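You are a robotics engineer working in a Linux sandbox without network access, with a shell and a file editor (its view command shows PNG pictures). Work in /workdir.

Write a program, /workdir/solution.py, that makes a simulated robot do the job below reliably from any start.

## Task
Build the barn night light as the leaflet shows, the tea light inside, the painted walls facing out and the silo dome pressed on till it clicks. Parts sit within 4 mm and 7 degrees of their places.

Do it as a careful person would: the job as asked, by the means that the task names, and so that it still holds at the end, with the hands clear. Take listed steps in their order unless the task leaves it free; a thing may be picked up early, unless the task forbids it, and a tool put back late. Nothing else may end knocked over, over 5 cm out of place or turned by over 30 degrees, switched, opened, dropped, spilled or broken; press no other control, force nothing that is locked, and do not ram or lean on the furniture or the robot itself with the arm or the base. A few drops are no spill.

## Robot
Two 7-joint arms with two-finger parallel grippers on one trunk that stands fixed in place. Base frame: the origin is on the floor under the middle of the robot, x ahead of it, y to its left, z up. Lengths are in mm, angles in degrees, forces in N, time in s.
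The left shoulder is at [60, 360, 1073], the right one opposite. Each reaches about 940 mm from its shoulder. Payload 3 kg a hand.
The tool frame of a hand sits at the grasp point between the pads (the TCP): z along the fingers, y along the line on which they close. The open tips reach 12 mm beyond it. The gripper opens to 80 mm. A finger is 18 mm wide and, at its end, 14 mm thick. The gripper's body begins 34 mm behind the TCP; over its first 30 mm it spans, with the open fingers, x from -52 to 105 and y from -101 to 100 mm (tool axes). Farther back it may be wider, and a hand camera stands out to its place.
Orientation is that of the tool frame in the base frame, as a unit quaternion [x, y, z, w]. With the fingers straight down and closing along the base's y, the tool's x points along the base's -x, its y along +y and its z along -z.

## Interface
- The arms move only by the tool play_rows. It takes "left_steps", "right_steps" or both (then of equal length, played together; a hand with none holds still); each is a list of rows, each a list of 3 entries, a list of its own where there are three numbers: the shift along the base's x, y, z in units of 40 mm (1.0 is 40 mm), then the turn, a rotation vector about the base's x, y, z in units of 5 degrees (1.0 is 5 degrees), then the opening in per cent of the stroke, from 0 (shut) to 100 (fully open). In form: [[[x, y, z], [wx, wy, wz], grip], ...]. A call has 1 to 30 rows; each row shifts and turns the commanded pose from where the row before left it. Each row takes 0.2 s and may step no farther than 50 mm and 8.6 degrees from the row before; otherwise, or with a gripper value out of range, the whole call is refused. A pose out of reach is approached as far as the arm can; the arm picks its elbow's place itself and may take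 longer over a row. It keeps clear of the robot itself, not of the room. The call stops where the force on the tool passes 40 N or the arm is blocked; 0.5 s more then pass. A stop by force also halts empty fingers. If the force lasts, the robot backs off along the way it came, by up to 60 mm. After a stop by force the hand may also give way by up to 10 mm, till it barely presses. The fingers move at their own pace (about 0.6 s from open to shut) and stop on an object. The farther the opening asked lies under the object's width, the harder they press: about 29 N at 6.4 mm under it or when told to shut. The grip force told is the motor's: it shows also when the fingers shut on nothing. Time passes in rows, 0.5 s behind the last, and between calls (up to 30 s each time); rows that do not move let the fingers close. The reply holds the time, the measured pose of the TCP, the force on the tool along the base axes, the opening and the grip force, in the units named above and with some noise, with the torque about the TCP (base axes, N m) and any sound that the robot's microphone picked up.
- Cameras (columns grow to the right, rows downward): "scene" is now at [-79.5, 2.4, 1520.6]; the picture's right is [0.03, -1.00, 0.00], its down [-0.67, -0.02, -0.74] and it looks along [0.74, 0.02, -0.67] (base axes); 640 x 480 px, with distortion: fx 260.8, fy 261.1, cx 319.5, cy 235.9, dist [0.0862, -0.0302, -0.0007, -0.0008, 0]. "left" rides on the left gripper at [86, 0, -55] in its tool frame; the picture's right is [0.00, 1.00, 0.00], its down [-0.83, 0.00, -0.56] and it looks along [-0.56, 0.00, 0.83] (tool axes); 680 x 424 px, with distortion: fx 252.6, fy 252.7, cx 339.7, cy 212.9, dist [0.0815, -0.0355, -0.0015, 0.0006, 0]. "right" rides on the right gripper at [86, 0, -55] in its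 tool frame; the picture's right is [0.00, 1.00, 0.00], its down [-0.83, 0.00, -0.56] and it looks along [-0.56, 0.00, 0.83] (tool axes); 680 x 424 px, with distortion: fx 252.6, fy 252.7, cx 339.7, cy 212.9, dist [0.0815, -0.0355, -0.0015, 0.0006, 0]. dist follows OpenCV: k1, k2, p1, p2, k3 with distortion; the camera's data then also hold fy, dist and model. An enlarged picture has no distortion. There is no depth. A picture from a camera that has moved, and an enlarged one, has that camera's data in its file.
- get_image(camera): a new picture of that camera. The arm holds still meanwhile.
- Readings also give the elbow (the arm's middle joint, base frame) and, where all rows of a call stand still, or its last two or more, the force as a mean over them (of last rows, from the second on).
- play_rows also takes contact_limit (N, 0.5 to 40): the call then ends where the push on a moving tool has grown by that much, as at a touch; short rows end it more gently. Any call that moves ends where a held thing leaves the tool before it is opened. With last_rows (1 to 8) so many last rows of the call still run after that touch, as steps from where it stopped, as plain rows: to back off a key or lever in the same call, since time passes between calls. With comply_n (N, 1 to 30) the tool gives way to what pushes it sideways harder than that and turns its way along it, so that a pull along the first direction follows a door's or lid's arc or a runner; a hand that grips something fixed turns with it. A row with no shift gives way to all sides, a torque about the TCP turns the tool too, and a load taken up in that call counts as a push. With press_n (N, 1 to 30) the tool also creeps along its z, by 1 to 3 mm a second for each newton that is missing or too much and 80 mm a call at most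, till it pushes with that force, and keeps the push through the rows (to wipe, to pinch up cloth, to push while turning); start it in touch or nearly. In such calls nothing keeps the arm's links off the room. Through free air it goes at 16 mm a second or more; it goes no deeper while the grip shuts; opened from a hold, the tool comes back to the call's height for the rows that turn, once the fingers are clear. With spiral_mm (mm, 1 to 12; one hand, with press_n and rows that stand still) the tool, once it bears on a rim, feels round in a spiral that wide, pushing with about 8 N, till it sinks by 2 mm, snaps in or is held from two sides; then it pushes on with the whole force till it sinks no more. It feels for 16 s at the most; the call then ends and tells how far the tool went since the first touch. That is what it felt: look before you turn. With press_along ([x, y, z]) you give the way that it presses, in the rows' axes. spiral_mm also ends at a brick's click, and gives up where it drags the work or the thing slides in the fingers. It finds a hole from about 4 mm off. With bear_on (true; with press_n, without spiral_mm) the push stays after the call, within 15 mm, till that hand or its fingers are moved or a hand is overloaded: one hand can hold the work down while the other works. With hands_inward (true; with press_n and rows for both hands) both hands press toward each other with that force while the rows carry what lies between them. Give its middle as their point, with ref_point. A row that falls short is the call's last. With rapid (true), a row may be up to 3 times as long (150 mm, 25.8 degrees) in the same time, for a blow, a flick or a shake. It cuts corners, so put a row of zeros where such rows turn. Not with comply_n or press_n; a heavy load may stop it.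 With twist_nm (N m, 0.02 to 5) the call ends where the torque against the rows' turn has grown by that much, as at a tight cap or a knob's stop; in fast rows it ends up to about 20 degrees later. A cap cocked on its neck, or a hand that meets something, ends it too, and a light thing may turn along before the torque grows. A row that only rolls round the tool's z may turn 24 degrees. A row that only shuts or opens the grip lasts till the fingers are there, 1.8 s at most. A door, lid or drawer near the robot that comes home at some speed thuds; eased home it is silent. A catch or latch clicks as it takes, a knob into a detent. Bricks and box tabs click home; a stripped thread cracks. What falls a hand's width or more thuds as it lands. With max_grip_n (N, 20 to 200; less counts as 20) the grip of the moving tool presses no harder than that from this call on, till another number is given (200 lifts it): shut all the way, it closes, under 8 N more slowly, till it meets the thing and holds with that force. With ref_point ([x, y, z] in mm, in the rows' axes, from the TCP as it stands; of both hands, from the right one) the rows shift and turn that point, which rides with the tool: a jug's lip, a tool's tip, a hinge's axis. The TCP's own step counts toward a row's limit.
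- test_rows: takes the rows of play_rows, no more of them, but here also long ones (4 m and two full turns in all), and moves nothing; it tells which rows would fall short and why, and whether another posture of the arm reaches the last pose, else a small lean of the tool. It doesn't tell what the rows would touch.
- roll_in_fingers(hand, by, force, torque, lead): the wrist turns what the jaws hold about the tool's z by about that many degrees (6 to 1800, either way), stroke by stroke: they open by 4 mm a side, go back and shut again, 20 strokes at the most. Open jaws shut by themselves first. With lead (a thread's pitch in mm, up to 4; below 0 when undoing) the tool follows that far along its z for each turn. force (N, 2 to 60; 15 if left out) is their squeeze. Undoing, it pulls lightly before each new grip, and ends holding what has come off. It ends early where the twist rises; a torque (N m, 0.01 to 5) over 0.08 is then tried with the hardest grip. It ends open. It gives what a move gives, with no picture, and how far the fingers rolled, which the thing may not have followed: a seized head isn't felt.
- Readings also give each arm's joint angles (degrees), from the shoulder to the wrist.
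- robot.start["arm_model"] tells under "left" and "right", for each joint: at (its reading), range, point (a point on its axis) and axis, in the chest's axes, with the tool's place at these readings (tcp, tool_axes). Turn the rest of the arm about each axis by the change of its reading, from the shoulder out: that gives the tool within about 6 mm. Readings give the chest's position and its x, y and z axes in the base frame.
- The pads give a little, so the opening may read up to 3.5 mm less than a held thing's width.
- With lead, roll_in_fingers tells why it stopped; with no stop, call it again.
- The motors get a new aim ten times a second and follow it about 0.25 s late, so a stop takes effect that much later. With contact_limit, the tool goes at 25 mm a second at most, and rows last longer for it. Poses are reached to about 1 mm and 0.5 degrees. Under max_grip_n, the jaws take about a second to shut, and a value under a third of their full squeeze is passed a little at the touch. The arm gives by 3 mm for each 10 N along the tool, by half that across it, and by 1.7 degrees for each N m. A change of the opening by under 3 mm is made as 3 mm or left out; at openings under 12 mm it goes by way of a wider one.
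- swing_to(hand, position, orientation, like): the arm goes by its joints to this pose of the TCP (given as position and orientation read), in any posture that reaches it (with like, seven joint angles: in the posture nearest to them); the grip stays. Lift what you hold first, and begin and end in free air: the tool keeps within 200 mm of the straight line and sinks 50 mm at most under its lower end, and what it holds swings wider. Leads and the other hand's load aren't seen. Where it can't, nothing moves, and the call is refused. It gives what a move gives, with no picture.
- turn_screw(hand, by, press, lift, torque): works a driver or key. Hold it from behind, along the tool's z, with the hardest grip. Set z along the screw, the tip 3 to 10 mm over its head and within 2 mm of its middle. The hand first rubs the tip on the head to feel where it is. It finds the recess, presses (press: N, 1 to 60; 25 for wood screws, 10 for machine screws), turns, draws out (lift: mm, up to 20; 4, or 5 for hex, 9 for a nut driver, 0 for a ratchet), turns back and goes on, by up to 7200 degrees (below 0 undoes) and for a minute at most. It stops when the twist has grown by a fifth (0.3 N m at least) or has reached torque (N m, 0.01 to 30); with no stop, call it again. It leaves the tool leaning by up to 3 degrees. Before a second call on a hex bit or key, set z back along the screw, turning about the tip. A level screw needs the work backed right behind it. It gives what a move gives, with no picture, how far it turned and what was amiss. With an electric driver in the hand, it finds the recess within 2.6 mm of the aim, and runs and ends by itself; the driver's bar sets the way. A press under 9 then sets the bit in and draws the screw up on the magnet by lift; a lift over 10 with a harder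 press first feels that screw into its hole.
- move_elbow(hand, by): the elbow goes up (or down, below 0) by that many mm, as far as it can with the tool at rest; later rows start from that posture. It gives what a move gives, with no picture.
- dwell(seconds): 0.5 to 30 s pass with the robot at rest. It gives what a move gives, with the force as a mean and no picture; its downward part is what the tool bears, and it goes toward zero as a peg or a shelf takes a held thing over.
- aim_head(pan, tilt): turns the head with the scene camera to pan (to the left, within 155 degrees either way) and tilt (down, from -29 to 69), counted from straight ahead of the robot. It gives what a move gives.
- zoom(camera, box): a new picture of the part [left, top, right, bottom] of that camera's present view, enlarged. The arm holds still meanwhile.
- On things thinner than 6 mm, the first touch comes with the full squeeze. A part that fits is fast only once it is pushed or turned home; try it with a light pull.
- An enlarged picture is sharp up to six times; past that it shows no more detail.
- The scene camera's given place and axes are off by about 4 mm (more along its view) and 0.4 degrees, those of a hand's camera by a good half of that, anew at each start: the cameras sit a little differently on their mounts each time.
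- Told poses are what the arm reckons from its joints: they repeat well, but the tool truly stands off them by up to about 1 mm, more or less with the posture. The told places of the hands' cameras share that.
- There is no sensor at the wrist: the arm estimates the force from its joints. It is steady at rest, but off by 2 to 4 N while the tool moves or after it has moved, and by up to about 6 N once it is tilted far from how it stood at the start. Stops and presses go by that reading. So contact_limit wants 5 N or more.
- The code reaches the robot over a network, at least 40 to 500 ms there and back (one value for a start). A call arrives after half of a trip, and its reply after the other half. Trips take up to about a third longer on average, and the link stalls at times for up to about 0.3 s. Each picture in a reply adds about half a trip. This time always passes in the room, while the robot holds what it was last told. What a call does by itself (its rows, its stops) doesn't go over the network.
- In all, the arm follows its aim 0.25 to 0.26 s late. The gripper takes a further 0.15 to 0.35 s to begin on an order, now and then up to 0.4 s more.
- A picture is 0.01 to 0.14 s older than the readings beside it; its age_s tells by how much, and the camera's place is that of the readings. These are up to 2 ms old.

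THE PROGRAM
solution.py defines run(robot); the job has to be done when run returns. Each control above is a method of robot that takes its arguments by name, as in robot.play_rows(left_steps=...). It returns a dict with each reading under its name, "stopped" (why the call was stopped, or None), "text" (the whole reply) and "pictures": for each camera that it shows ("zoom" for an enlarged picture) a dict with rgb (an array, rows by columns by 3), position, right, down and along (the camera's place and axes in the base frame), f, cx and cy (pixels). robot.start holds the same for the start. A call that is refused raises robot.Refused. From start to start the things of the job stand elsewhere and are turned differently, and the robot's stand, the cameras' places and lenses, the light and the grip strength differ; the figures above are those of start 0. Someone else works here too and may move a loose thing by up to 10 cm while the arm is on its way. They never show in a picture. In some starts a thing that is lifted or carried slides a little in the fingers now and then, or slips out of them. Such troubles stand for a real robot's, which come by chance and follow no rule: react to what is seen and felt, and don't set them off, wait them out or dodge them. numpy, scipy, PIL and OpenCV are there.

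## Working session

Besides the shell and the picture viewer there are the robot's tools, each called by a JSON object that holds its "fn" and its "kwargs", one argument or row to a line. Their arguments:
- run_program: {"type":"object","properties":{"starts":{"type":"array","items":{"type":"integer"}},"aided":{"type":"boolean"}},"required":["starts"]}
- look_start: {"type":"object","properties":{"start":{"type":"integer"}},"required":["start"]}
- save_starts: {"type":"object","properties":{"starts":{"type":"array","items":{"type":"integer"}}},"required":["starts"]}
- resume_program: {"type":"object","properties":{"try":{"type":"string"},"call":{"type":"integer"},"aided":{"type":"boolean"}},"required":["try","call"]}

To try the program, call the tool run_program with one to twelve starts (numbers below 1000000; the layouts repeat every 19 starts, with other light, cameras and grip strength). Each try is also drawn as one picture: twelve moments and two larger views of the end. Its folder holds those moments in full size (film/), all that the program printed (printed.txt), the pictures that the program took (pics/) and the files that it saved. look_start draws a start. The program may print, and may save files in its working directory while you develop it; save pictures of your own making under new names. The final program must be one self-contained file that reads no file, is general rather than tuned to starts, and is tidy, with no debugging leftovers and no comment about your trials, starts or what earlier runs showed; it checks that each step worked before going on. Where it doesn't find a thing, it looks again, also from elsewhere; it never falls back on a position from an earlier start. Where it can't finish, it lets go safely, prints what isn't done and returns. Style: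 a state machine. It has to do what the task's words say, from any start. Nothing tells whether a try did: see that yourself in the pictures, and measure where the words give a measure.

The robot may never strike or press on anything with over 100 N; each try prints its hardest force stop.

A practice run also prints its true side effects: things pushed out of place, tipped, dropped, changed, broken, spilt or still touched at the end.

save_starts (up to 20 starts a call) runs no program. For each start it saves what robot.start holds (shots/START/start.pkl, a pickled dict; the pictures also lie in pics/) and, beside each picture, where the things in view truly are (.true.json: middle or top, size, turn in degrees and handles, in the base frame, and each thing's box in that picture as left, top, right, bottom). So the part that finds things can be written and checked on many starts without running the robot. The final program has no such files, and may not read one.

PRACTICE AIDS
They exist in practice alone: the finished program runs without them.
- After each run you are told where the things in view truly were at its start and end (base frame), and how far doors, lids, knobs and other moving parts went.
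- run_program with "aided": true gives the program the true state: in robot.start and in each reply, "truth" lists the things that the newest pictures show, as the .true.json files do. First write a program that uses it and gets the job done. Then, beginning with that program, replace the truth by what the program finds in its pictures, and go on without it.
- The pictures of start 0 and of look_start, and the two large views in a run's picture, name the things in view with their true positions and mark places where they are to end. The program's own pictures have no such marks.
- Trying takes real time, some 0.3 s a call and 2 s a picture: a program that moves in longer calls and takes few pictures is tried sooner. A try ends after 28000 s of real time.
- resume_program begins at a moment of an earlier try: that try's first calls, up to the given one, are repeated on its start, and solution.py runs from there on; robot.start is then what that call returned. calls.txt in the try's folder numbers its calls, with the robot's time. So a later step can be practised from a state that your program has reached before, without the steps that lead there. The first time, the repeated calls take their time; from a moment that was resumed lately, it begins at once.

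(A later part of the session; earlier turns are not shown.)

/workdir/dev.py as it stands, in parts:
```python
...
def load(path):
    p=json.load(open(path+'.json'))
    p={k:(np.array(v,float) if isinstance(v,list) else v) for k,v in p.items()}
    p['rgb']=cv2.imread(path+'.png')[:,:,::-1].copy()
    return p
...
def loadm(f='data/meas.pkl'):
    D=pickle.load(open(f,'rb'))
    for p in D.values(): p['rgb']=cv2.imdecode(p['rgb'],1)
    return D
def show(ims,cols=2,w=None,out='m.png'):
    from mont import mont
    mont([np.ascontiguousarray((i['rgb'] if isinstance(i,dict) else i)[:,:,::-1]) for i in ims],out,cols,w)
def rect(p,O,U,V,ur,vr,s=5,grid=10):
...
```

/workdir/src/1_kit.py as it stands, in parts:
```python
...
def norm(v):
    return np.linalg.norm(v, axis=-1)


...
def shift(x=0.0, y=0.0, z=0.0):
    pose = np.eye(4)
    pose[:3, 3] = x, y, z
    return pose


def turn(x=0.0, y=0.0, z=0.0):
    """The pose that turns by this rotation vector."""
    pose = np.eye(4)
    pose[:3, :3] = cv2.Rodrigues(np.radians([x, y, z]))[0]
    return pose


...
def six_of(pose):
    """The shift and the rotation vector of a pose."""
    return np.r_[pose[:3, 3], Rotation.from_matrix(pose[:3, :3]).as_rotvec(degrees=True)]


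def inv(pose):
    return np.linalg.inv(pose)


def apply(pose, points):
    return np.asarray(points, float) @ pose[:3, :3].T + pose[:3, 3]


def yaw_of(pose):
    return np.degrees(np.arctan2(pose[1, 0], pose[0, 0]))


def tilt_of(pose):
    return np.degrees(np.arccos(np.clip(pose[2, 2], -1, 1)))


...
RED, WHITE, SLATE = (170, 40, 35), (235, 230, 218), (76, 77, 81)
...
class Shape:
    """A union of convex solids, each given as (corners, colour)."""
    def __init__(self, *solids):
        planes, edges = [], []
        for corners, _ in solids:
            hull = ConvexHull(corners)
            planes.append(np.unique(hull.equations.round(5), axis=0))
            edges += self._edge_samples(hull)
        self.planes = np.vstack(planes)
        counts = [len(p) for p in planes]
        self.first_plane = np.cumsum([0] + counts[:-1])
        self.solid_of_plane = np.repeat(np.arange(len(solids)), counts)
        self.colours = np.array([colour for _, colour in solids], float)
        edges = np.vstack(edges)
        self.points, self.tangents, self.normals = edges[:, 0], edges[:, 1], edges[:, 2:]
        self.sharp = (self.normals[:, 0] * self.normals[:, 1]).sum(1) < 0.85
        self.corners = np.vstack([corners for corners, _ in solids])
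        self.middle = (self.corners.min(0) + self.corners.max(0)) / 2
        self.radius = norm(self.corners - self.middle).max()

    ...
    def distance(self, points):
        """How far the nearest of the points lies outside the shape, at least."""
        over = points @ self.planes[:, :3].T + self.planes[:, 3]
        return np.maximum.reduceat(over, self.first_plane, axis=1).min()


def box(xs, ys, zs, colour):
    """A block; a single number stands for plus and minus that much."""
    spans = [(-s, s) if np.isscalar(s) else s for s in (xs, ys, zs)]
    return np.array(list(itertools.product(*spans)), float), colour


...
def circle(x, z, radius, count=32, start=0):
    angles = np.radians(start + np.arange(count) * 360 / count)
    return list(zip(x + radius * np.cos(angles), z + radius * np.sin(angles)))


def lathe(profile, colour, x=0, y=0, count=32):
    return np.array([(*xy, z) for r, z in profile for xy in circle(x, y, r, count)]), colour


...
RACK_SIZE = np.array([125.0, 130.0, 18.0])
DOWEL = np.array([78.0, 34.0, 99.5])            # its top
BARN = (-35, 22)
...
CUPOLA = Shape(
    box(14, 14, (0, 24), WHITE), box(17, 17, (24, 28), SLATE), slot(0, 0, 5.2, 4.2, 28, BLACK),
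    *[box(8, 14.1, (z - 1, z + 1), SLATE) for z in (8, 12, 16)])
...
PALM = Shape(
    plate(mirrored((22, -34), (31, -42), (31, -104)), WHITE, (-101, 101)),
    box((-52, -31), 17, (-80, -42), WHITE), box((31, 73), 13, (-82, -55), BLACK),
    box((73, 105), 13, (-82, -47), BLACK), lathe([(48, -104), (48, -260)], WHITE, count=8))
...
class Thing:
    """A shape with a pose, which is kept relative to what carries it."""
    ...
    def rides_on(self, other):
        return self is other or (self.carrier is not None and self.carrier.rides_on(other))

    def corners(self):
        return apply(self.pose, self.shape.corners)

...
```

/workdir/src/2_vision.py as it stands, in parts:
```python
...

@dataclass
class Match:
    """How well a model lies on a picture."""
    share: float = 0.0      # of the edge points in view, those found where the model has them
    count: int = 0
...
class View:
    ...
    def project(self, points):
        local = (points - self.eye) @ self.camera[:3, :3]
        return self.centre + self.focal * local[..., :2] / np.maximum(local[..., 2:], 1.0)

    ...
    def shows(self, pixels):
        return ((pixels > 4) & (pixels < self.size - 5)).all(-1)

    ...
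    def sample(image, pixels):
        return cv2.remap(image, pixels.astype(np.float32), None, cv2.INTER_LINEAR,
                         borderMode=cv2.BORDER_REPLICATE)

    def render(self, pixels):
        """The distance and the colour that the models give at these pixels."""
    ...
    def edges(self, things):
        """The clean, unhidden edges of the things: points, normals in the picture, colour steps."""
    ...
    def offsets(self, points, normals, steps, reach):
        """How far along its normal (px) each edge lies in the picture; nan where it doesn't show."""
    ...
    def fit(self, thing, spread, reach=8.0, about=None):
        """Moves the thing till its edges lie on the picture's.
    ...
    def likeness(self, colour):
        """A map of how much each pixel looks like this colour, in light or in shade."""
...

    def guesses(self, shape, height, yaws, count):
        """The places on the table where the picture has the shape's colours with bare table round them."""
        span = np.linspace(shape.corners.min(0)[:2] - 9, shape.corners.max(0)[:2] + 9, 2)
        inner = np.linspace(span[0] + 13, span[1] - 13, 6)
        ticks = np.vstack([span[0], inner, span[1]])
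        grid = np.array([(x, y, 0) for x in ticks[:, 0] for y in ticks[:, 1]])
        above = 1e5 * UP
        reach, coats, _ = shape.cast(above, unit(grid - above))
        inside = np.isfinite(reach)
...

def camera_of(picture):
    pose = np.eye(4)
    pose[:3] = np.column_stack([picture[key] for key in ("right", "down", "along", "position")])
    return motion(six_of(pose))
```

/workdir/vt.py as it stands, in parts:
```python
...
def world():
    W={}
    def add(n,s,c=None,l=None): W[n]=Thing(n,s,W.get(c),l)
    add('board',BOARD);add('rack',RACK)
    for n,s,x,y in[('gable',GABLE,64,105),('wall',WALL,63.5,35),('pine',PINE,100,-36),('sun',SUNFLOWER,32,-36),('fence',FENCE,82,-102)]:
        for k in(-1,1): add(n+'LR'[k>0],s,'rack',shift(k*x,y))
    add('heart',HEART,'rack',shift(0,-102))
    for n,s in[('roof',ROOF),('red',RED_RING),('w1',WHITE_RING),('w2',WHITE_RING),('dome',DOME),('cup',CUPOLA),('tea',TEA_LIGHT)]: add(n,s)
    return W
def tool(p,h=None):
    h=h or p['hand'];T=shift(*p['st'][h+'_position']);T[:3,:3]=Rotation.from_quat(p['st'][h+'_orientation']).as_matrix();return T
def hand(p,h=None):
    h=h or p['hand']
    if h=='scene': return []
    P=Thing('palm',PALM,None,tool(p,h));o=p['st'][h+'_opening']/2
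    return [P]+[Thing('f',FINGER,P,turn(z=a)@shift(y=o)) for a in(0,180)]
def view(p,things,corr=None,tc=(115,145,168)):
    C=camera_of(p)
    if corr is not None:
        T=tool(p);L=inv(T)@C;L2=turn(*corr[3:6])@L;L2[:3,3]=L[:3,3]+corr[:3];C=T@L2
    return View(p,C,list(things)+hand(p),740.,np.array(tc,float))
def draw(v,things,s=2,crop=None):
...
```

View /workdir/m.png

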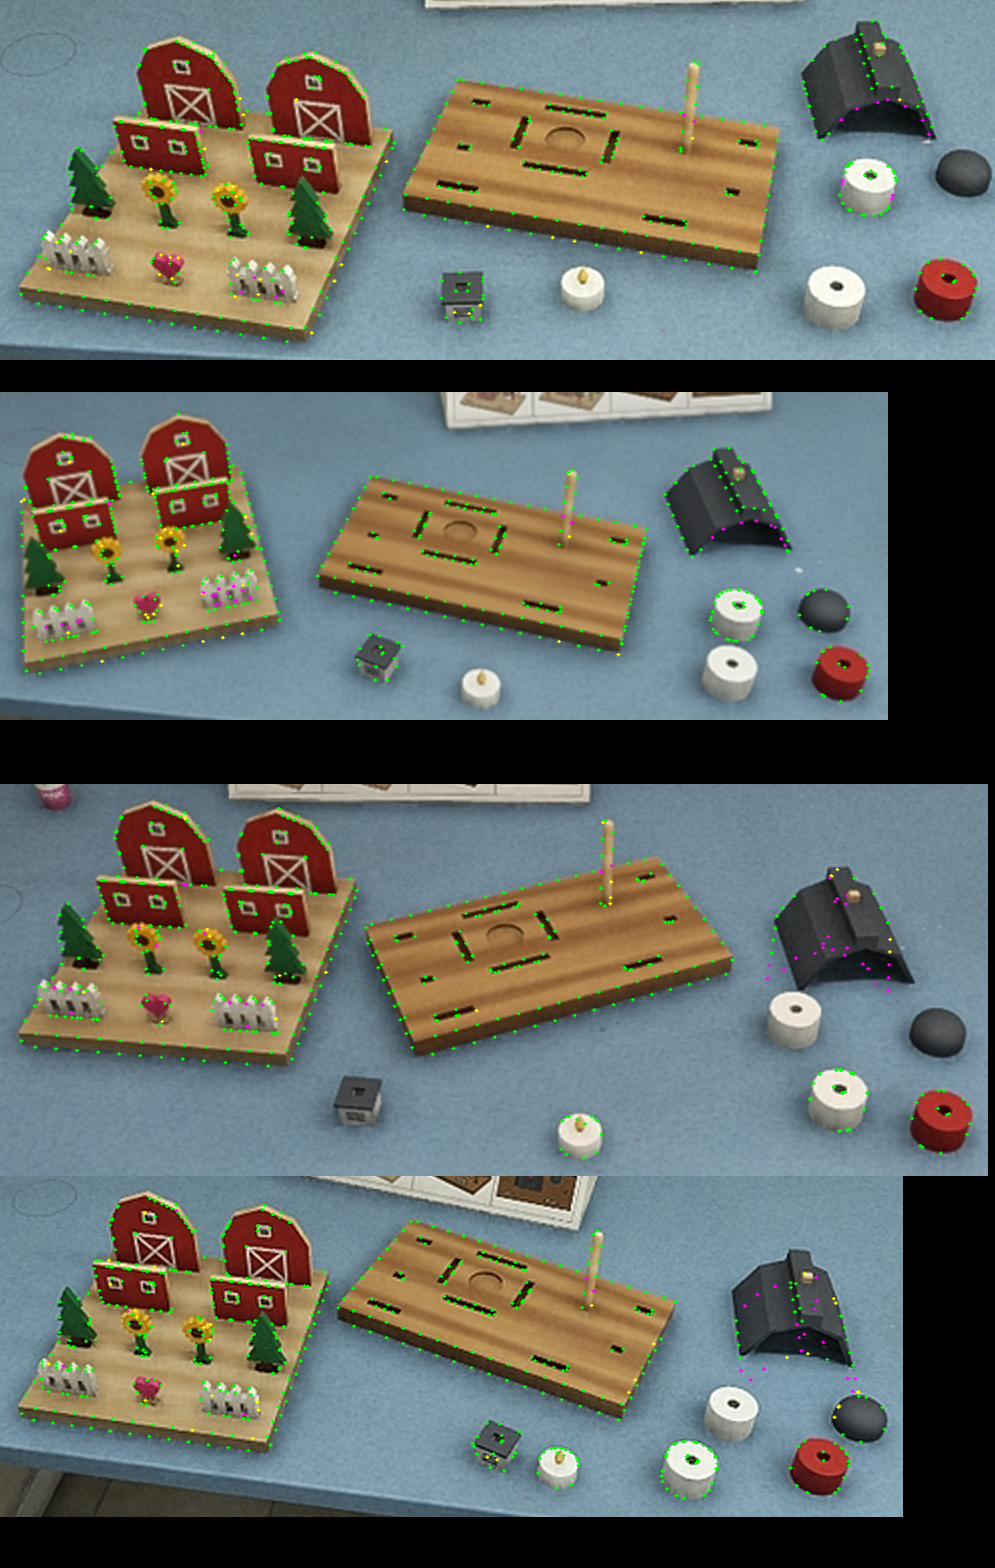

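```bash
cd /workdir && python - <<'E'
import re
s=open('src/2_vision.py').read()
a=s.index('    def guesses');b=s.index('def camera_of')
s=s[:a]+'''    def on_level(self, pixels, height):
        rays = self.rays(pixels)
        return self.eye + rays * ((height - self.eye[2]) / np.minimum(rays[:, 2], -1e-3))[:, None]

    def outline(self, points):
        return cv2.convexHull(self.project(points).round().astype(np.int32))[:, 0]

    def guesses(self, shape, poses, count):
        """Where on the table the picture has the shape's colour and outline, best first.

        `poses` are the ways in which it may stand, each at x = y = 0.
        """
        alike = self.likeness(shape.colours[0])
        alike *= alike > self.likeness(self.table_colour)
        for thing in self.things:
            if thing.known and thing.carrier is None and thing.shape is not PALM:
                cv2.fillConvexPoly(alike, self.outline((thing.corners() + thing.middle() / 4) * 0.8), 0)
        places = np.stack(np.meshgrid(*SEARCHED, apply(poses[0], shape.middle)[2]), -1)[:, :, 0]
        pixels = self.project(places)
        filled = cv2.GaussianBlur(self.sample(alike, pixels) * self.shows(pixels), (0, 0), shape.radius / 12)
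        seeds = np.argwhere((filled == maximum_filter(filled, 7)) & (filled > 0.1))
        found = []
        for seed in sorted(seeds, key=lambda s: -filled[tuple(s)])[:2 * count]:
            for pose in poses:
                pose = shift(*places[tuple(seed)][:2]) @ pose
                outline = self.outline(apply(pose, shape.corners))
                rim = int(np.ptp(outline, axis=0).max() / 12) + 2
                corner, size = outline.min(0) - rim, np.ptp(outline, axis=0) + 2 * rim + 1
                if (size > 1.5 * self.size).any():
                    continue
                body = cv2.fillConvexPoly(np.zeros(size[::-1], np.float32), outline - corner, 1)
                around = cv2.dilate(body, np.ones((2 * rim + 1,) * 2)) - body
                patch = cv2.warpAffine(alike, np.c_[np.eye(2), size // 2 - corner], 2 * size)
                scores = cv2.matchTemplate(patch, body / body.sum() - around / around.sum(), cv2.TM_CCORR)
                _, score, _, best = cv2.minMaxLoc(scores)
                middle = apply(pose, shape.middle)
                moved = self.on_level(self.project(middle[None]) + best - size // 2, middle[2])[0]
                found.append((score, shift(*(moved - middle)) @ pose))
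        return [pose for _, pose in sorted(found, key=lambda f: -f[0])[:count]]


'''+s[b:]
s=s.replace('''

@dataclass
class Match''','''
SEARCHED = np.arange(520, 1040, 4.0), np.arange(-660, 700, 4.0)     # x and y of the table in reach


@dataclass
class Match''',1).replace('.T\n\nSEARCHED','.T\nSEARCHED')
open('src/2_vision.py','w').write(s)
s=open('src/1_kit.py').read()
s=s.replace("box(14, 14, (0, 24), WHITE), box(17, 17, (24, 28), SLATE),","box(17, 17, (24, 28), SLATE), box(14, 14, (0, 24), WHITE),")
s+='''def gap(a, b, enough=15.0):
    """The room between two things, known up to `enough`; below zero they overlap."""
    room = enough
    if norm(a.middle() - b.middle()) < a.shape.radius + b.shape.radius + enough:
        for one, other in (a, b), (b, a):
            points = apply(inv(other.pose) @ one.pose, one.shape.points)
            near = (abs(points - other.shape.middle) < other.shape.half_size + enough).all(1)
            if near.any():
                room = min(room, other.shape.distance(points[near]))
    return room


'''
s=s.replace("        self.radius = norm","        self.half_size = np.ptp(self.corners, axis=0) / 2\n        self.radius = norm")
open('src/1_kit.py','w').write(s)
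E
cat >> vt.py <<'E'
def survey(v,W,verbose=False):
    g=np.stack(np.meshgrid(np.arange(570,1000,10.),np.arange(-500,500,10.),740.),-1)[:,:,0]
    v.table_colour=np.median(v.sample(v.rgb,v.project(g)).reshape(-1,3),0).astype(float)
    for n,h,yaws in[('board',762,np.arange(-150,-29,6)),('rack',758,np.arange(-132,-47,6)),('roof',740,np.arange(-180,0,10)),('red',740,[-90]),('w1',740,[-90]),('w2',740,[-90]),('dome',740,[-90]),('cup',740,[-120,-90,-60]),('tea',740,[-90])]:
        t0=time.time();T=W[n];res=[]
        G=v.guesses(T.shape,[shift(z=h)@turn(z=y) for y in yaws],6);t1=time.time()
        for q in G:
            T.pose=q;m=v.fit(T,(10,10,0,0,0,15 if len(yaws)>1 else 0),12)
            if m.count>40 and min([15]+[gap(T,o) for o in W.values() if o.known and not o.rides_on(T)])>-3: res.append((m.share,m.count,T.pose,norm(T.pose[:3,3]-q[:3,3])))
        b=max(res,key=lambda r:r[0]);T.pose=b[2]
        if verbose: print(n,T.pose[:3,3],round(yaw_of(T.pose),1),[(round(float(r[0]),2),r[1],int(r[3])) for r in res],'%.2f %.2f'%(t1-t0,time.time()-t1))
E
cat > t1.py <<'E'
from vt import *
ims=[]
for s in (19,20,23,29):
    D=loadm(f'data/d{s}.pkl');W=world();v=view(D['s0'],W.values())
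    survey(v,W,s>20)
    for k in('s1','s3'):
        u=view(D[k],W.values(),tc=v.table_colour)
        px=np.stack(np.meshgrid(np.arange(0,640,3.),np.arange(0,480,3.)),-1).reshape(-1,2)
        d,c=u.render(px);o=u.rgb[px[:,1].astype(int),px[:,0].astype(int)]
        cs,i,n=np.unique(c.round(),axis=0,return_inverse=True,return_counts=True)
        if s in(19,29): print(s,k,' '.join(f'{cs[j].astype(int)}>{np.median(o[i==j],0).astype(int)}' for j in range(len(cs)) if n[j]>50))
E
python t1.py
```

```text
19 s1 [28 71 37]>[28 65 31] [35 91 47]>[ 42 104  53] [50 28 16]>[46 26 12] [70 42 22]>[42 25  8] [76 77 81]>[83 86 86] [105  25  22]>[112  28  21] [115  81  45]>[69 49 32] [130 108  76]>[93 81 59] [131 149 148]>[113 139 150] [133  34  71]>[133  37  57] [146 143 135]>[149 139 119] [149 112  25]>[173 122  21] [168 140  97]>[204 176 122] [185 130  72]>[176 133  78] [201 197 187]>[229 226 209] [203 170 118]>[211 184 132] [210 175 122]>[183 155 105] [235 230 218]>[156 152 132]
19 s3 [47 48 50]>[45 48 51] [61 62 65]>[58 61 63] [64 65 69]>[79 83 85] [70 42 22]>[50 29 10] [71 72 75]>[89 92 91] [74 75 78]>[73 76 76] [76 77 81]>[80 83 82] [105  25  22]>[90 27 25] [115  81  45]>[79 59 38] [130 108  76]>[176 145  94] [131 149 148]>[129 157 169] [146 143 135]>[150 154 144] [170  40  35]>[188  57  49] [185 130  72]>[178 134  79] [209 204 194]>[241 241 227] [235 230 218]>[245 245 231]
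board [826.26  70.23 762.  ] -65.3 [(0.97, 747, 12), (0.97, 747, 6), (0.97, 747, 7), (0.97, 747, 18), (0.97, 747, 10), (0.97, 747, 24)] 0.11 0.47
rack [798.54 410.27 758.  ] -93.2 [(0.94, 513, 17), (0.94, 513, 11), (0.94, 513, 11), (0.94, 513, 5), (0.17, 583, 7), (0.94, 513, 5)] 0.11 0.56
roof [ 852.12 -226.13  740.  ] -81.9 [(0.86, 575, 2), (0.84, 511, 1), (0.86, 575, 4), (0.24, 461, 5), (0.84, 511, 10), (0.19, 510, 2)] 0.12 0.33
red [ 614.54 -278.06  740.  ] -90.0 [(1.0, 147, 2)] 0.04 0.04
w1 [ 733.04 -165.05  740.  ] -90.0 [(1.0, 144, 0), (1.0, 144, 3), (0.17, 145, 4), (0.35, 158, 15), (0.39, 158, 8)] 0.04 0.14
w2 [ 634.52 -193.73  740.  ] -90.0 [(1.0, 144, 3), (0.17, 145, 4), (0.35, 158, 15), (0.39, 158, 8), (1.0, 144, 1)] 0.04 0.16
dome [ 730.44 -297.99  740.  ] -90.0 [(0.88, 88, 1), (0.72, 88, 2), (0.23, 56, 2)] 0.04 0.11
cup [610.22 217.24 740.  ] -93.6 [(0.81, 151, 0), (0.82, 152, 2), (0.81, 151, 0), (0.12, 120, 2)] 0.05 0.18
tea [587.9   26.38 740.  ] -90.0 [(1.0, 135, 1), (0.31, 108, 15), (0.0, 96, 3), (0.3, 109, 4)] 0.04 0.13
board [820.14 -70.98 762.  ] -114.7 [(0.96, 720, 12), (0.96, 720, 9), (0.96, 720, 13), (0.96, 720, 13), (0.96, 720, 13), (0.96, 720, 9)] 0.20 0.57
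rack [756.43 269.2  758.  ] -97.5 [(0.95, 501, 13), (0.95, 501, 9), (0.95, 501, 6), (0.95, 501, 3), (0.95, 501, 3)] 0.21 0.67
roof [ 822.11 -378.66  740.  ] -95.7 [(0.84, 456, 4), (0.84, 456, 2), (0.84, 456, 6), (0.84, 456, 5), (0.27, 459, 7), (0.44, 378, 11)] 0.15 0.34
red [ 608.71 -355.39  740.  ] -90.0 [(1.0, 144, 1)] 0.04 0.07
w1 [ 598.44 -234.05  740.  ] -90.0 [(1.0, 147, 3), (0.99, 151, 0), (0.32, 158, 8), (0.35, 158, 2), (0.36, 157, 12), (0.12, 113, 9)] 0.04 0.18
w2 [ 673.1  -285.38  740.  ] -90.0 [(0.99, 151, 0), (0.32, 158, 8), (0.35, 158, 2), (0.36, 157, 12), (0.12, 113, 9), (0.0, 130, 15)] 0.04 0.16
dome [ 679.92 -413.68  740.  ] -90.0 [(0.86, 88, 1), (0.65, 88, 10), (0.3, 88, 6), (0.0, 88, 0), (0.26, 88, 18)] 0.04 0.10
cup [617.39 -56.54 740.  ] -27.8 [(0.82, 163, 4), (0.83, 161, 9), (0.86, 133, 6), (0.18, 154, 13), (0.3, 172, 6), (0.09, 147, 20)] 0.05 0.19
tea [ 600.18 -113.84  740.  ] -90.0 [(0.97, 138, 0), (0.47, 144, 0), (0.5, 143, 6), (0.53, 146, 2), (0.0, 87, 0), (0.0, 108, 0)] 0.04 0.14
29 s1 [28 71 37]>[27 66 33] [50 28 16]>[43 26 13] [105  25  22]>[111  28  22] [121 139 134]>[108 131 135] [130 108  76]>[94 83 60] [146 143 135]>[156 150 130] [149 112  25]>[171 123  20] [201 197 187]>[215 215 199] [203 170 118]>[203 177 126] [210 175 122]>[174 149 104] [235 230 218]>[147 143 126]
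29 s3 [47 48 50]>[42 47 50] [61 62 65]>[55 60 64] [64 65 69]>[74 79 81] [70 42 22]>[46 28 11] [71 72 75]>[83 87 89] [74 75 78]>[70 74 77] [76 77 81]>[80 84 86] [105  25  22]>[87 26 25] [115  81  45]>[75 58 39] [121 139 134]>[119 147 162] [130 108  76]>[166 142  95] [146 143 135]>[138 143 135] [170  40  35]>[181  56  49] [185 130  72]>[167 128  76] [235 230 218]>[234 236 225]
```

```bash
cd /workdir && cat > t2.py <<'E'
from vt import *
D=loadm();cal=np.load('data/cal0.npy');print(cal[:4],cal[4:11],cal[11:18])
C={'left':cal[4:10],'right':cal[11:17]}
W=world();v=view(loadm('data/d19.pkl')['s0'],W.values());survey(v,W)
for t in W.values():
    if t.carrier is None: t.pose=shift(0,5)@t.pose
import pickle;pickle.dump({k:t.local for k,t in W.items()},open('data/w0.pkl','wb'))
ims=[]
for k,n in [(f'board{h}{i}','board') for h in 'LR' for i in range(4)]+[('roof0','roof'),('roof1','roof'),('roof2','roof'),('dome0','dome'),('tea0','tea'),('cup0','cup'),('cup1','cup'),('rack0','rack'),('rack1','rack')]:
    p=D[k];v=view(p,W.values(),C[p['hand']],(120,148,160));t0=time.time()
    m=v.fit(W[n],(5,5,1,.1,.1,3),6);print(k,m,W[n].pose[:3,3],'%.2f %.2f'%(yaw_of(W[n].pose),tilt_of(W[n].pose)),'%.2fs'%(time.time()-t0))
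    if n!='board' or k=='boardL0': ims.append(draw(v,v.things,1))
show(ims,2)
E
python t2.py
```

```text
[ 802.75    5.18  762.32 -100.81] [ 0.94 -0.37  2.45  0.06 -0.11  0.16  0.  ] [ 0.29  1.62  1.23 -0.2  -0.28  0.44  0.  ]
boardL0 Match(share=np.float64(0.9258202567760342), count=701) [802.84   5.1  762.35] -100.81 0.02 0.09s
boardL1 Match(share=np.float64(0.9239766081871345), count=1026) [802.69   4.89 762.07] -100.86 0.06 0.11s
boardL2 Match(share=np.float64(0.9032815198618307), count=1158) [802.7    5.24 762.47] -100.78 0.07 0.15s
boardL3 Match(share=np.float64(0.871244635193133), count=699) [802.72   4.98 762.21] -100.82 0.09 0.08s
boardR0 Match(share=np.float64(0.9235048678720446), count=719) [802.8    5.13 762.35] -100.75 0.09 0.09s
boardR1 Match(share=np.float64(0.8842592592592593), count=1080) [802.72   4.78 762.32] -100.84 0.10 0.14s
boardR2 Match(share=np.float64(0.8948306595365418), count=561) [802.81   5.08 762.26] -100.78 0.07 0.08s
boardR3 Match(share=np.float64(0.925035360678925), count=707) [802.97   3.75 762.35] -100.89 0.13 0.08s
roof0 Match(share=np.float64(0.7670157068062827), count=382) [ 927.3  -263.95  741.4 ] -87.28 0.07 0.06s
roof1 Match(share=np.float64(0.8037974683544303), count=632) [ 924.51 -265.65  740.63] -87.32 0.10 0.07s
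roof2 Match(share=np.float64(0.9230769230769231), count=377) [ 928.45 -263.19  739.96] -87.24 0.14 0.09s
dome0 Match(share=np.float64(0.5238095238095238), count=84) [ 813.6  -339.27  741.85] -90.07 0.01 0.02s
tea0 Match(share=np.float64(0.6772486772486772), count=189) [646.76  12.53 741.67] -89.96 0.02 0.04s
cup0 Match(share=np.float64(0.9022222222222223), count=225) [630.05 111.13 740.18] -85.20 0.02 0.05s
cup1 Match(share=np.float64(0.9066666666666666), count=225) [630.07 111.4  740.6 ] -85.17 0.04 0.05s
rack0 Match(share=np.float64(0.7693548387096775), count=620) [729.24 342.86 757.62] -98.05 0.12 0.09s
rack1 Match(share=np.float64(0.7996289424860853), count=539) [729.93 342.58 758.05] -98.04 0.22 0.09s
```

View /workdir/m.png

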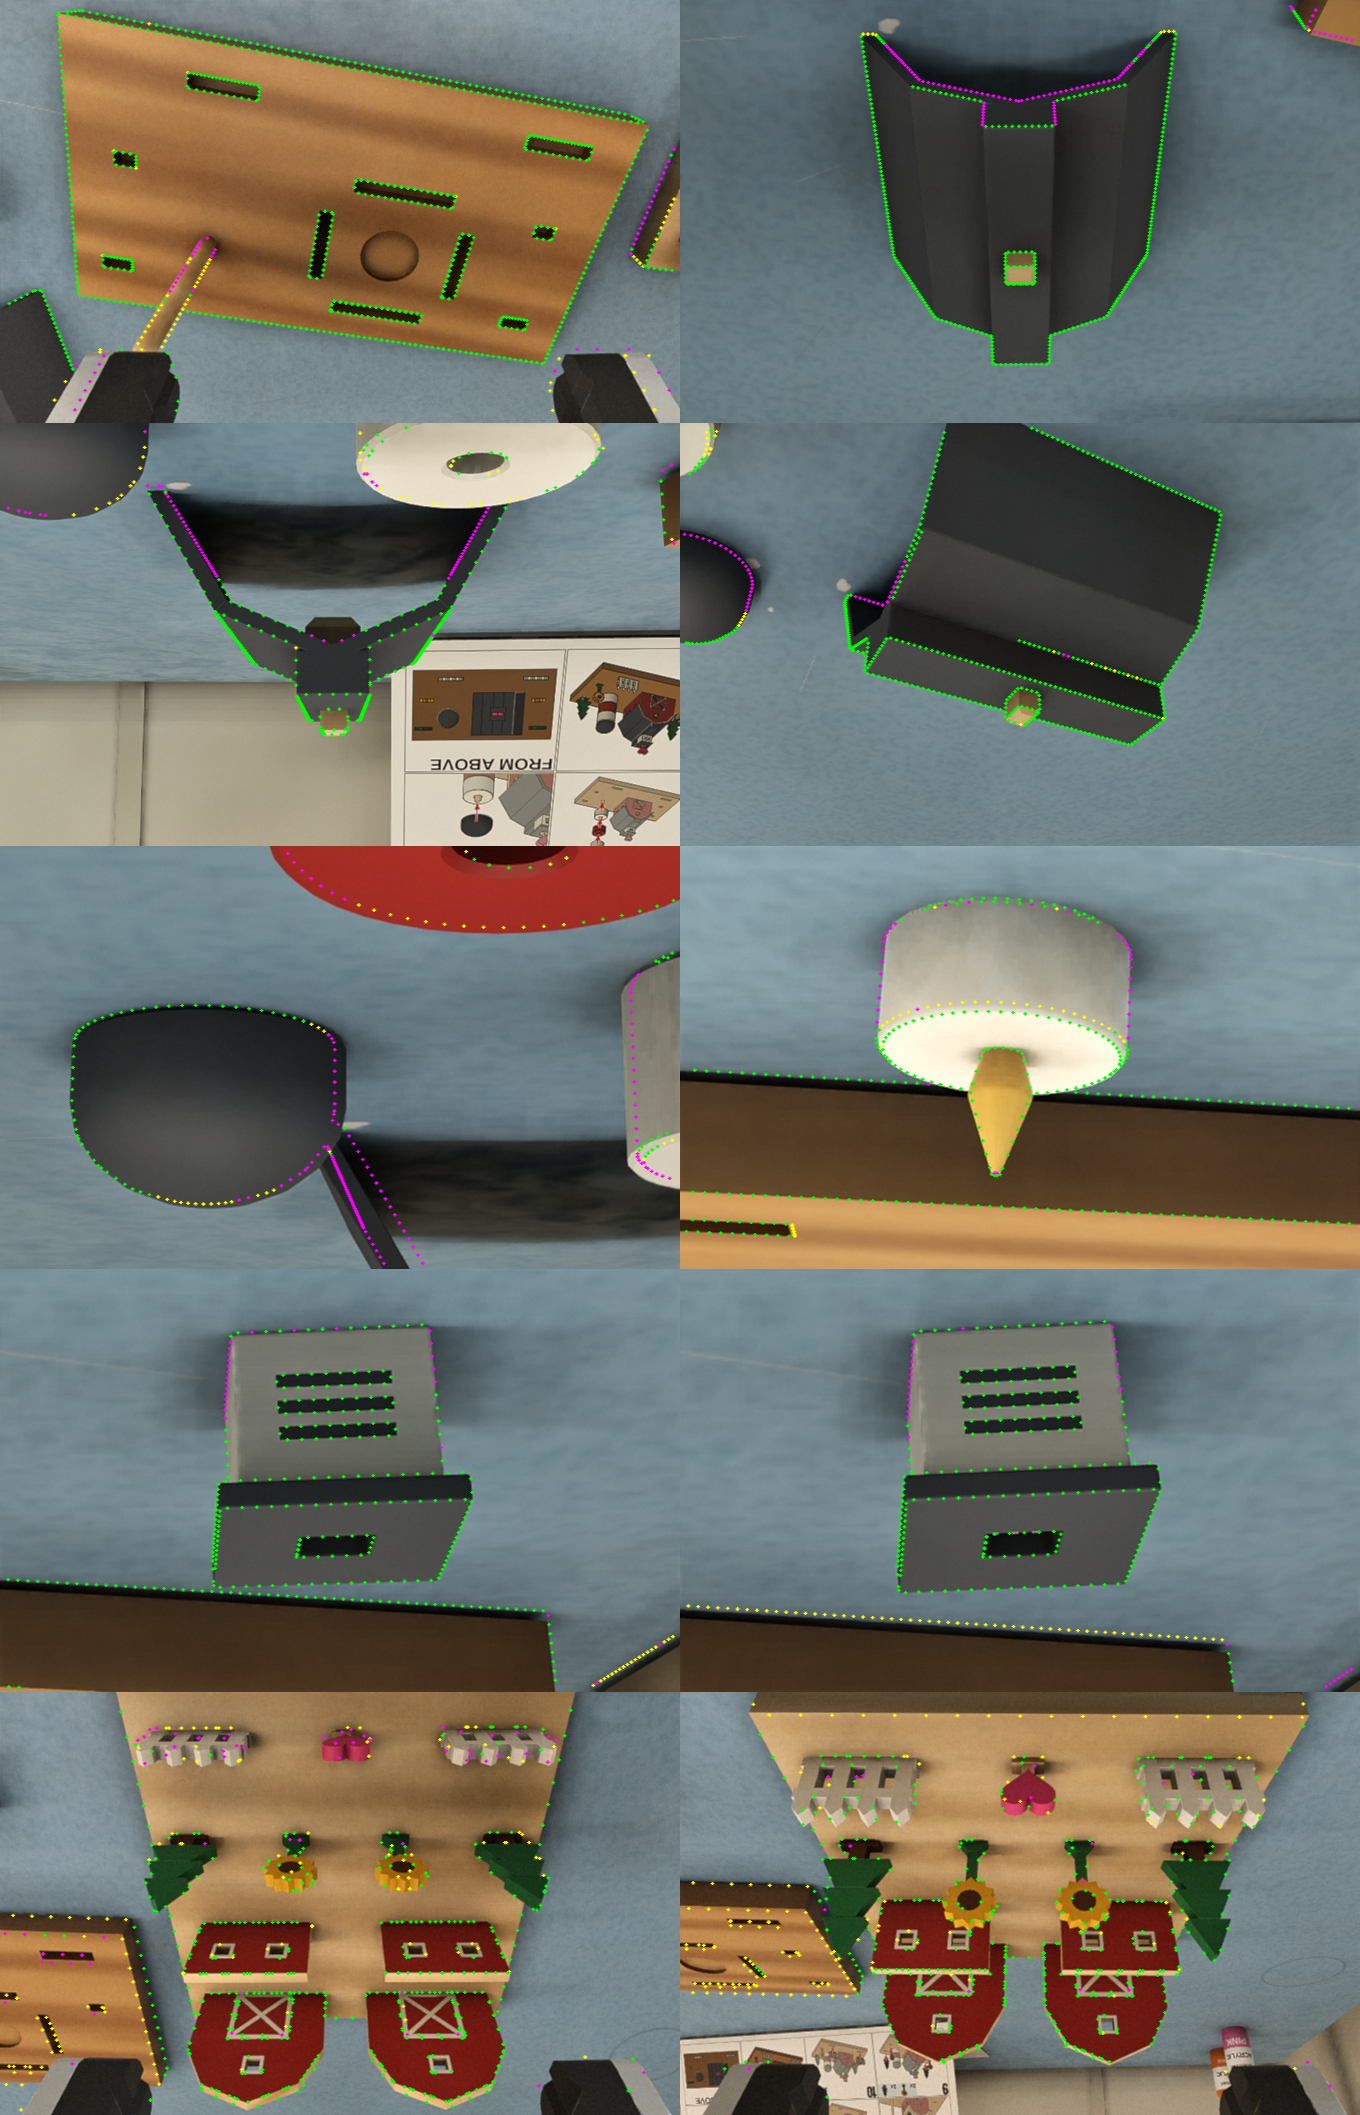

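```bash
cd /workdir && cat > t3.py <<'E'
from vt import *
import pickle
D=loadm();cal=np.load('data/cal0.npy')
S={}
for k,p in D.items():
    for t in p['st'].get('truth',[]): S.setdefault((t['name'],tuple(t['size'])),(t['centre'],t['foot_top_z']))
print([(k,v) for k,v in S.items() if 'dome' in k[0] or 'rack' in k[0] or 'tray' in k[0]],set(k[0] for k in S))
C={'left':cal[4:10],'right':cal[11:17]}
def w0():
    W=world()
    for k,l in pickle.load(open('data/w0.pkl','rb')).items():
        if W[k].carrier is None: W[k].local=l
    return W
# dowel
for k in [f'board{h}{i}' for h in 'LR' for i in range(4)]:
    W=w0();p=D[k];v=view(p,W.values(),C[p['hand']],(120,148,160));v.fit(W['board'],(5,5,1,.1,.1,3),6)
    P,n,st=v.edges([W['board']]);L=apply(inv(W['board'].pose),P);s=L[:,2]>30;o=v.offsets(P,n,st,2)*norm(P-v.eye)/v.focal
    ax=apply(W['board'].pose,np.c_[np.tile(DOWEL[:2],(len(P),1)),L[:,2]]);out=np.sign(((v.project(P)-v.project(ax))*n).sum(1))
    side=np.sign(np.cross(P-ax,ax-v.eye)[:,2])
    print(k,[round(float(np.nanmedian((o*out)[s&(side==q)])),2) for q in(-1,1)],end='; ')
print()
R={}
for src,k in [(0,'rack0'),(0,'rack1')]+[(s,kk) for s in(19,20,23,29) for kk in('rack',)]:
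    if src: d=loadm(f'data/d{src}.pkl');W=world();survey(view(d['s0'],W.values()),W);p=d[k]
    else: W=w0();p=D[k]
    v=view(p,W.values(),None,(120,148,160));m=v.fit(W['rack'],(8,8,3,.5,.5,3),14)
    for n,t in W.items():
        if t.carrier is W['rack']:
            l=t.local.copy();m=v.fit(t,(2,2,0,0,0,0),2.5)
            if m.count>25: R.setdefault(n,[]).append(t.local[:2,3].copy())
    P,n,st=v.edges([W['rack']]);L=apply(inv(W['rack'].pose),P);o=v.offsets(P,n,st,3)
    Q=apply(inv(W['rack'].pose),v.on_level(v.project(P)+o[:,None]*n,W['rack'].pose[2,3]));top=abs(L[:,2])<.01
    print(src,[round(float(np.nanmedian(Q[top&(abs(L[:,a]-b)<.01),a])),1) for a,b in((0,-125),(0,125),(1,-130),(1,130))])
for n,r in R.items(): print(n,np.median(r,0),np.std(r,0),len(r))
E
python t3.py 2>&1 | grep -v -i warn
```

```text
  return np.nanmean(a, axis, out=out, keepdims=keepdims)
[] set()
boardL0 [-0.97, 0.93]; boardL1 [-1.74, 1.45]; boardL2 [-0.02, 0.15]; boardL3 [-0.6, 0.68]; boardR0 [-0.51, 0.63]; boardR1 [0.86, -1.8]; boardR2 [-1.19, -0.0]; boardR3 [-0.36, 0.34]; 
0 [-125.2, 125.1, nan, 129.4]
0 [-125.4, 125.0, -130.7, 128.7]
19 [-125.4, 125.3, -130.7, 129.5]
20 [-125.0, 125.1, -130.1, 128.5]
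23 [-124.9, 125.4, nan, 129.6]
29 [-125.6, 125.1, -130.7, 129.0]
gableL [-64.29 105.15] [0.1  0.35] 6
gableR [ 64.31 105.15] [0.04 0.31] 6
wallL [-64.01  34.6 ] [0.06 0.1 ] 6
wallR [64.   34.72] [0.07 0.11] 6
pineL [-100.1   -35.63] [0.05 0.25] 6
pineR [100.04 -35.51] [0.11 0.24] 6
sunL [-32.06 -35.67] [0.07 0.17] 6
sunR [ 32.04 -35.61] [0.04 0.19] 6
fenceL [ -81.9  -101.75] [0.1  0.58] 6
fenceR [  81.89 -100.71] [0.11 0.31] 6
heart [   0.02 -100.54] [0.07 0.27] 6
```

```bash
cd /workdir && sed -i "s/('wall',WALL,63.5,35),('pine',PINE,100,-36),('sun',SUNFLOWER,32,-36),('fence',FENCE,82,-102)/('wall',WALL,64,35),('pine',PINE,100,-35),('sun',SUNFLOWER,32,-35),('fence',FENCE,82,-100)/; s/shift(0,-102)/shift(0,-100)/" vt.py && cat >> vt.py <<'E'
import pickle
cal=np.load('/workdir/data/cal0.npy');C0={'left':cal[4:10],'right':cal[11:17],'scene':None}
def w0():
    W=world()
    for k,l in pickle.load(open('/workdir/data/w0.pkl','rb')).items():
        if W[k].carrier is None: W[k].local=l
    return W
E
cat > t3.py <<'E'
from vt import *
from dev import rect
D=loadm()
DW=Shape(lathe([(5, 0), (5, DOWEL[2] - 1.5), (3.5, DOWEL[2])], BIRCH,count=32))
for k in [f'board{h}{i}' for h in 'LR' for i in range(4)]:
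    W=w0();p=D[k];v=view(p,W.values(),C0[p['hand']],(120,148,160));v.fit(W['board'],(5,5,1,.1,.1,3),6)
    W['board'].shape=Shape(box(160,88,(-22,0),OAK));d=Thing('d',DW,W['board'],shift(78,34));v.things.append(d)
    m=v.fit(d,(3,3,1,0,0,0),3);print(k,d.local[:3,3],round(m.share,2),end='; ')
print()
for k in('rack0','rack1'):
    W=w0();p=D[k];v=view(p,W.values(),C0[p['hand']],(120,148,160));m=v.fit(W['rack'],(8,8,3,.1,.1,3),8);print(k,m,W['rack'].pose[:3,3])
    for n in('gableL','gableR','wallL','pineL','sunL','fenceL','heart'):
        t=W[n];l=t.local.copy();m=v.fit(t,(2,2,2,3,0,0),2);print(n,six_of(inv(l)@t.local)[:4],end=' ')
    print()
ims=[]
for k in('self8','hand90_80a','hand90_8a','hand0_80a'):
    p=D[k];v=view(p,hand(p,'left' if p['hand']=='right' else 'right'),C0[p['hand']])
    im=v.rgb.astype(np.uint8).copy()
    for t in v.things:
        P=apply(t.pose,t.shape.points);P=P[(P-v.eye)@v.camera[:3,2]>10]
        for q in v.project(P): cv2.circle(im,tuple(q.round().astype(int)),1,(0,255,0),-1)
    ims.append(im)
show(ims,2)
E
python t3.py 2>&1 | grep -v -i warn
```

```text
boardL0 [78.16 32.08 -0.21] 0.51; boardL1 [78.26 32.3  -0.21] 0.7; boardL2 [78.12 31.91 -0.12] 0.4; boardL3 [78.09 31.88  0.1 ] 0.66; boardR0 [78.03 31.81  0.13] 0.55; boardR1 [78.13 32.09 -0.02] 0.22; boardR2 [78.18 32.11 -0.15] 0.56; boardR3 [78.07 32.21 -0.03] 0.7; 
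rack0 Match(share=np.float64(0.865), count=600) [728.76 342.92 757.84]
gableL [-0.5   1.86 -1.11  0.07] gableR [ 0.46  1.89 -0.94  0.3 ] wallL [-0.07  0.51 -0.53 -0.02] pineL [-0.68  0.9  -1.38  0.15] sunL [-0.07  0.16 -0.4  -0.17] fenceL [ 0.36 -0.68  0.95 -0.56] heart [-0.   -0.05 -0.17 -0.7 ] 
rack1 Match(share=np.float64(0.9180633147113594), count=537) [728.82 342.75 758.28]
gableL [-0.41  2.58 -0.39  0.56] gableR [ 0.31  2.32 -0.58  0.39] wallL [0.2  0.18 0.03 0.09] pineL [-1.02  1.98 -1.3  -0.51] sunL [-0.03 -0.18  0.23 -0.15] fenceL [ 0.23 -0.61  0.47 -0.14] heart [ 0.09 -0.51  0.34 -1.31] 
```

View /workdir/m.png

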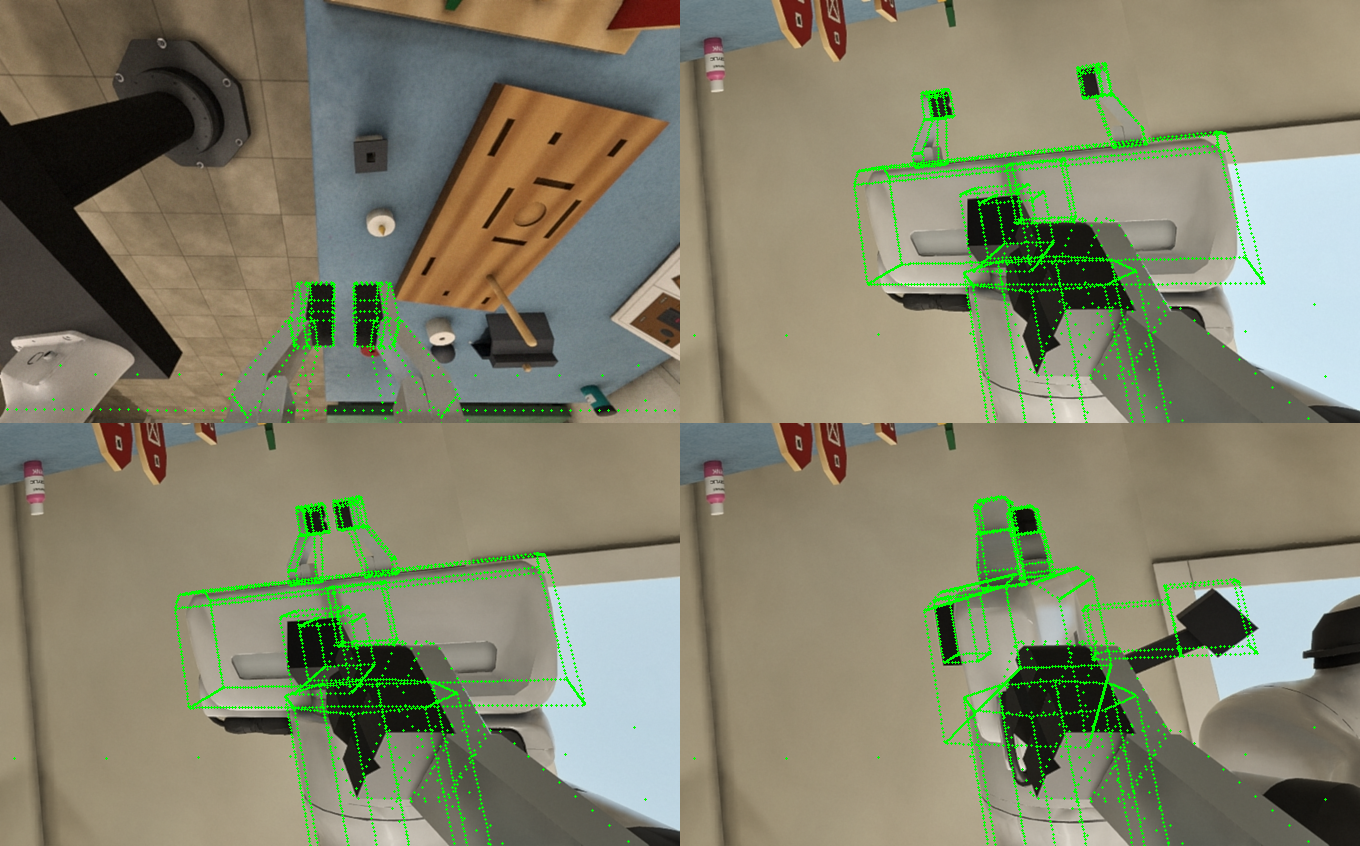

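```bash
cd /workdir && sed -i 's/DOWEL = np.array(\[78.0, 34.0, 99.5\])/DOWEL = np.array([78.0, 32.0, 99.5])/' src/1_kit.py && cat > t4.py <<'E'
from vt import *
from dev import rect
D=loadm()
W=w0();p=D['rack1'];v=view(p,W.values(),C0[p['hand']],(120,148,160));m=v.fit(W['rack'],(8,8,3,.1,.1,3),8)
def pic(v): return dict(rgb=v.rgb.astype(np.uint8),position=v.eye,right=v.camera[:3,0],down=v.camera[:3,1],along=v.camera[:3,2],f=v.focal,cx=v.centre[0],cy=v.centre[1])
def face(v,t,y,ur,vr,s):
    T=t.pose;im=rect(pic(v),apply(T,[0,y,0]),T[:3,0],T[:3,2],ur,vr,s,0)
    for q in t.shape.points[abs(t.shape.points[:,1]-y)<.01]: cv2.circle(im,(int((q[0]-ur[0])*s*16),int((vr[1]-q[2])*s*16)),20,(0,255,0),-1,cv2.LINE_AA,4)
    return im
ims=[face(v,W['gableR'],-4,(-55,55),(-12,103),6)]
for n,k,z,ur,vr,s in[('gableR','gable',82,(-55,55),(-12,103),6),('pineR','pine',64,(-42,42),(-12,76),7.8),('sunR','sun',47,(-30,30),(-12,50),11),('heart','heart',27,(-20,20),(-12,30),16)]:
    p=D[k+'_b'] if k!='gable' else D[k+'_a'];H=hand(p,'left');t=Thing(n,W[n].shape,H[0],turn(y=180)@shift(z=-z))
    v=view(p,H+[t],C0[p['hand']],(165,158,130));m=v.fit(t,(3,3,3,1,2,1),5);print(k,m,six_of(inv(turn(y=180)@shift(z=-z))@t.local))
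    y=4*np.sign(apply(inv(t.pose),v.eye)[1]);ims.append(face(v,t,y,ur,vr,s))
    p=D[k+'_self'];t=Thing(n,W[n].shape,None,tool(p)@turn(y=180)@shift(z=-z));T0=t.pose
    v=view(p,[o for o in W.values() if o.name!=n]+[t],C0[p['hand']],(120,148,160));m=v.fit(t,(3,1,3,.3,3,.3),4);print('  self',m,six_of(inv(T0)@t.pose))
show(ims,3,620)
E
python t4.py 2>&1 | grep -v -i warn
```

```text
gable Match(share=np.float64(0.4486111111111111), count=720) [-0.66  0.82  0.37  0.12  0.29 -0.64]
  self Match(share=np.float64(0.8048780487804879), count=246) [-1.    0.68  1.68  0.14 -0.23 -0.25]
pine Match(share=np.float64(0.9322033898305084), count=177) [ 0.91 -0.06  1.02  0.15  0.4  -0.83]
  self Match(share=np.float64(0.9459459459459459), count=74) [ 0.84  0.51  0.19  0.03  1.03 -0.04]
sun Match(share=np.float64(0.8658536585365854), count=164) [-0.23  0.08  0.04  0.24  0.03 -0.47]
  self Match(share=np.float64(0.8846153846153846), count=104) [-1.94  0.34  1.32 -0.01  0.88  0.01]
heart Match(share=np.float64(0.8289473684210527), count=76) [-0.9   0.06  0.63  0.4   0.02 -0.17]
  self Match(share=np.float64(0.6323529411764706), count=68) [ 0.45  0.16  0.03  0.02  0.52 -0.  ]
```

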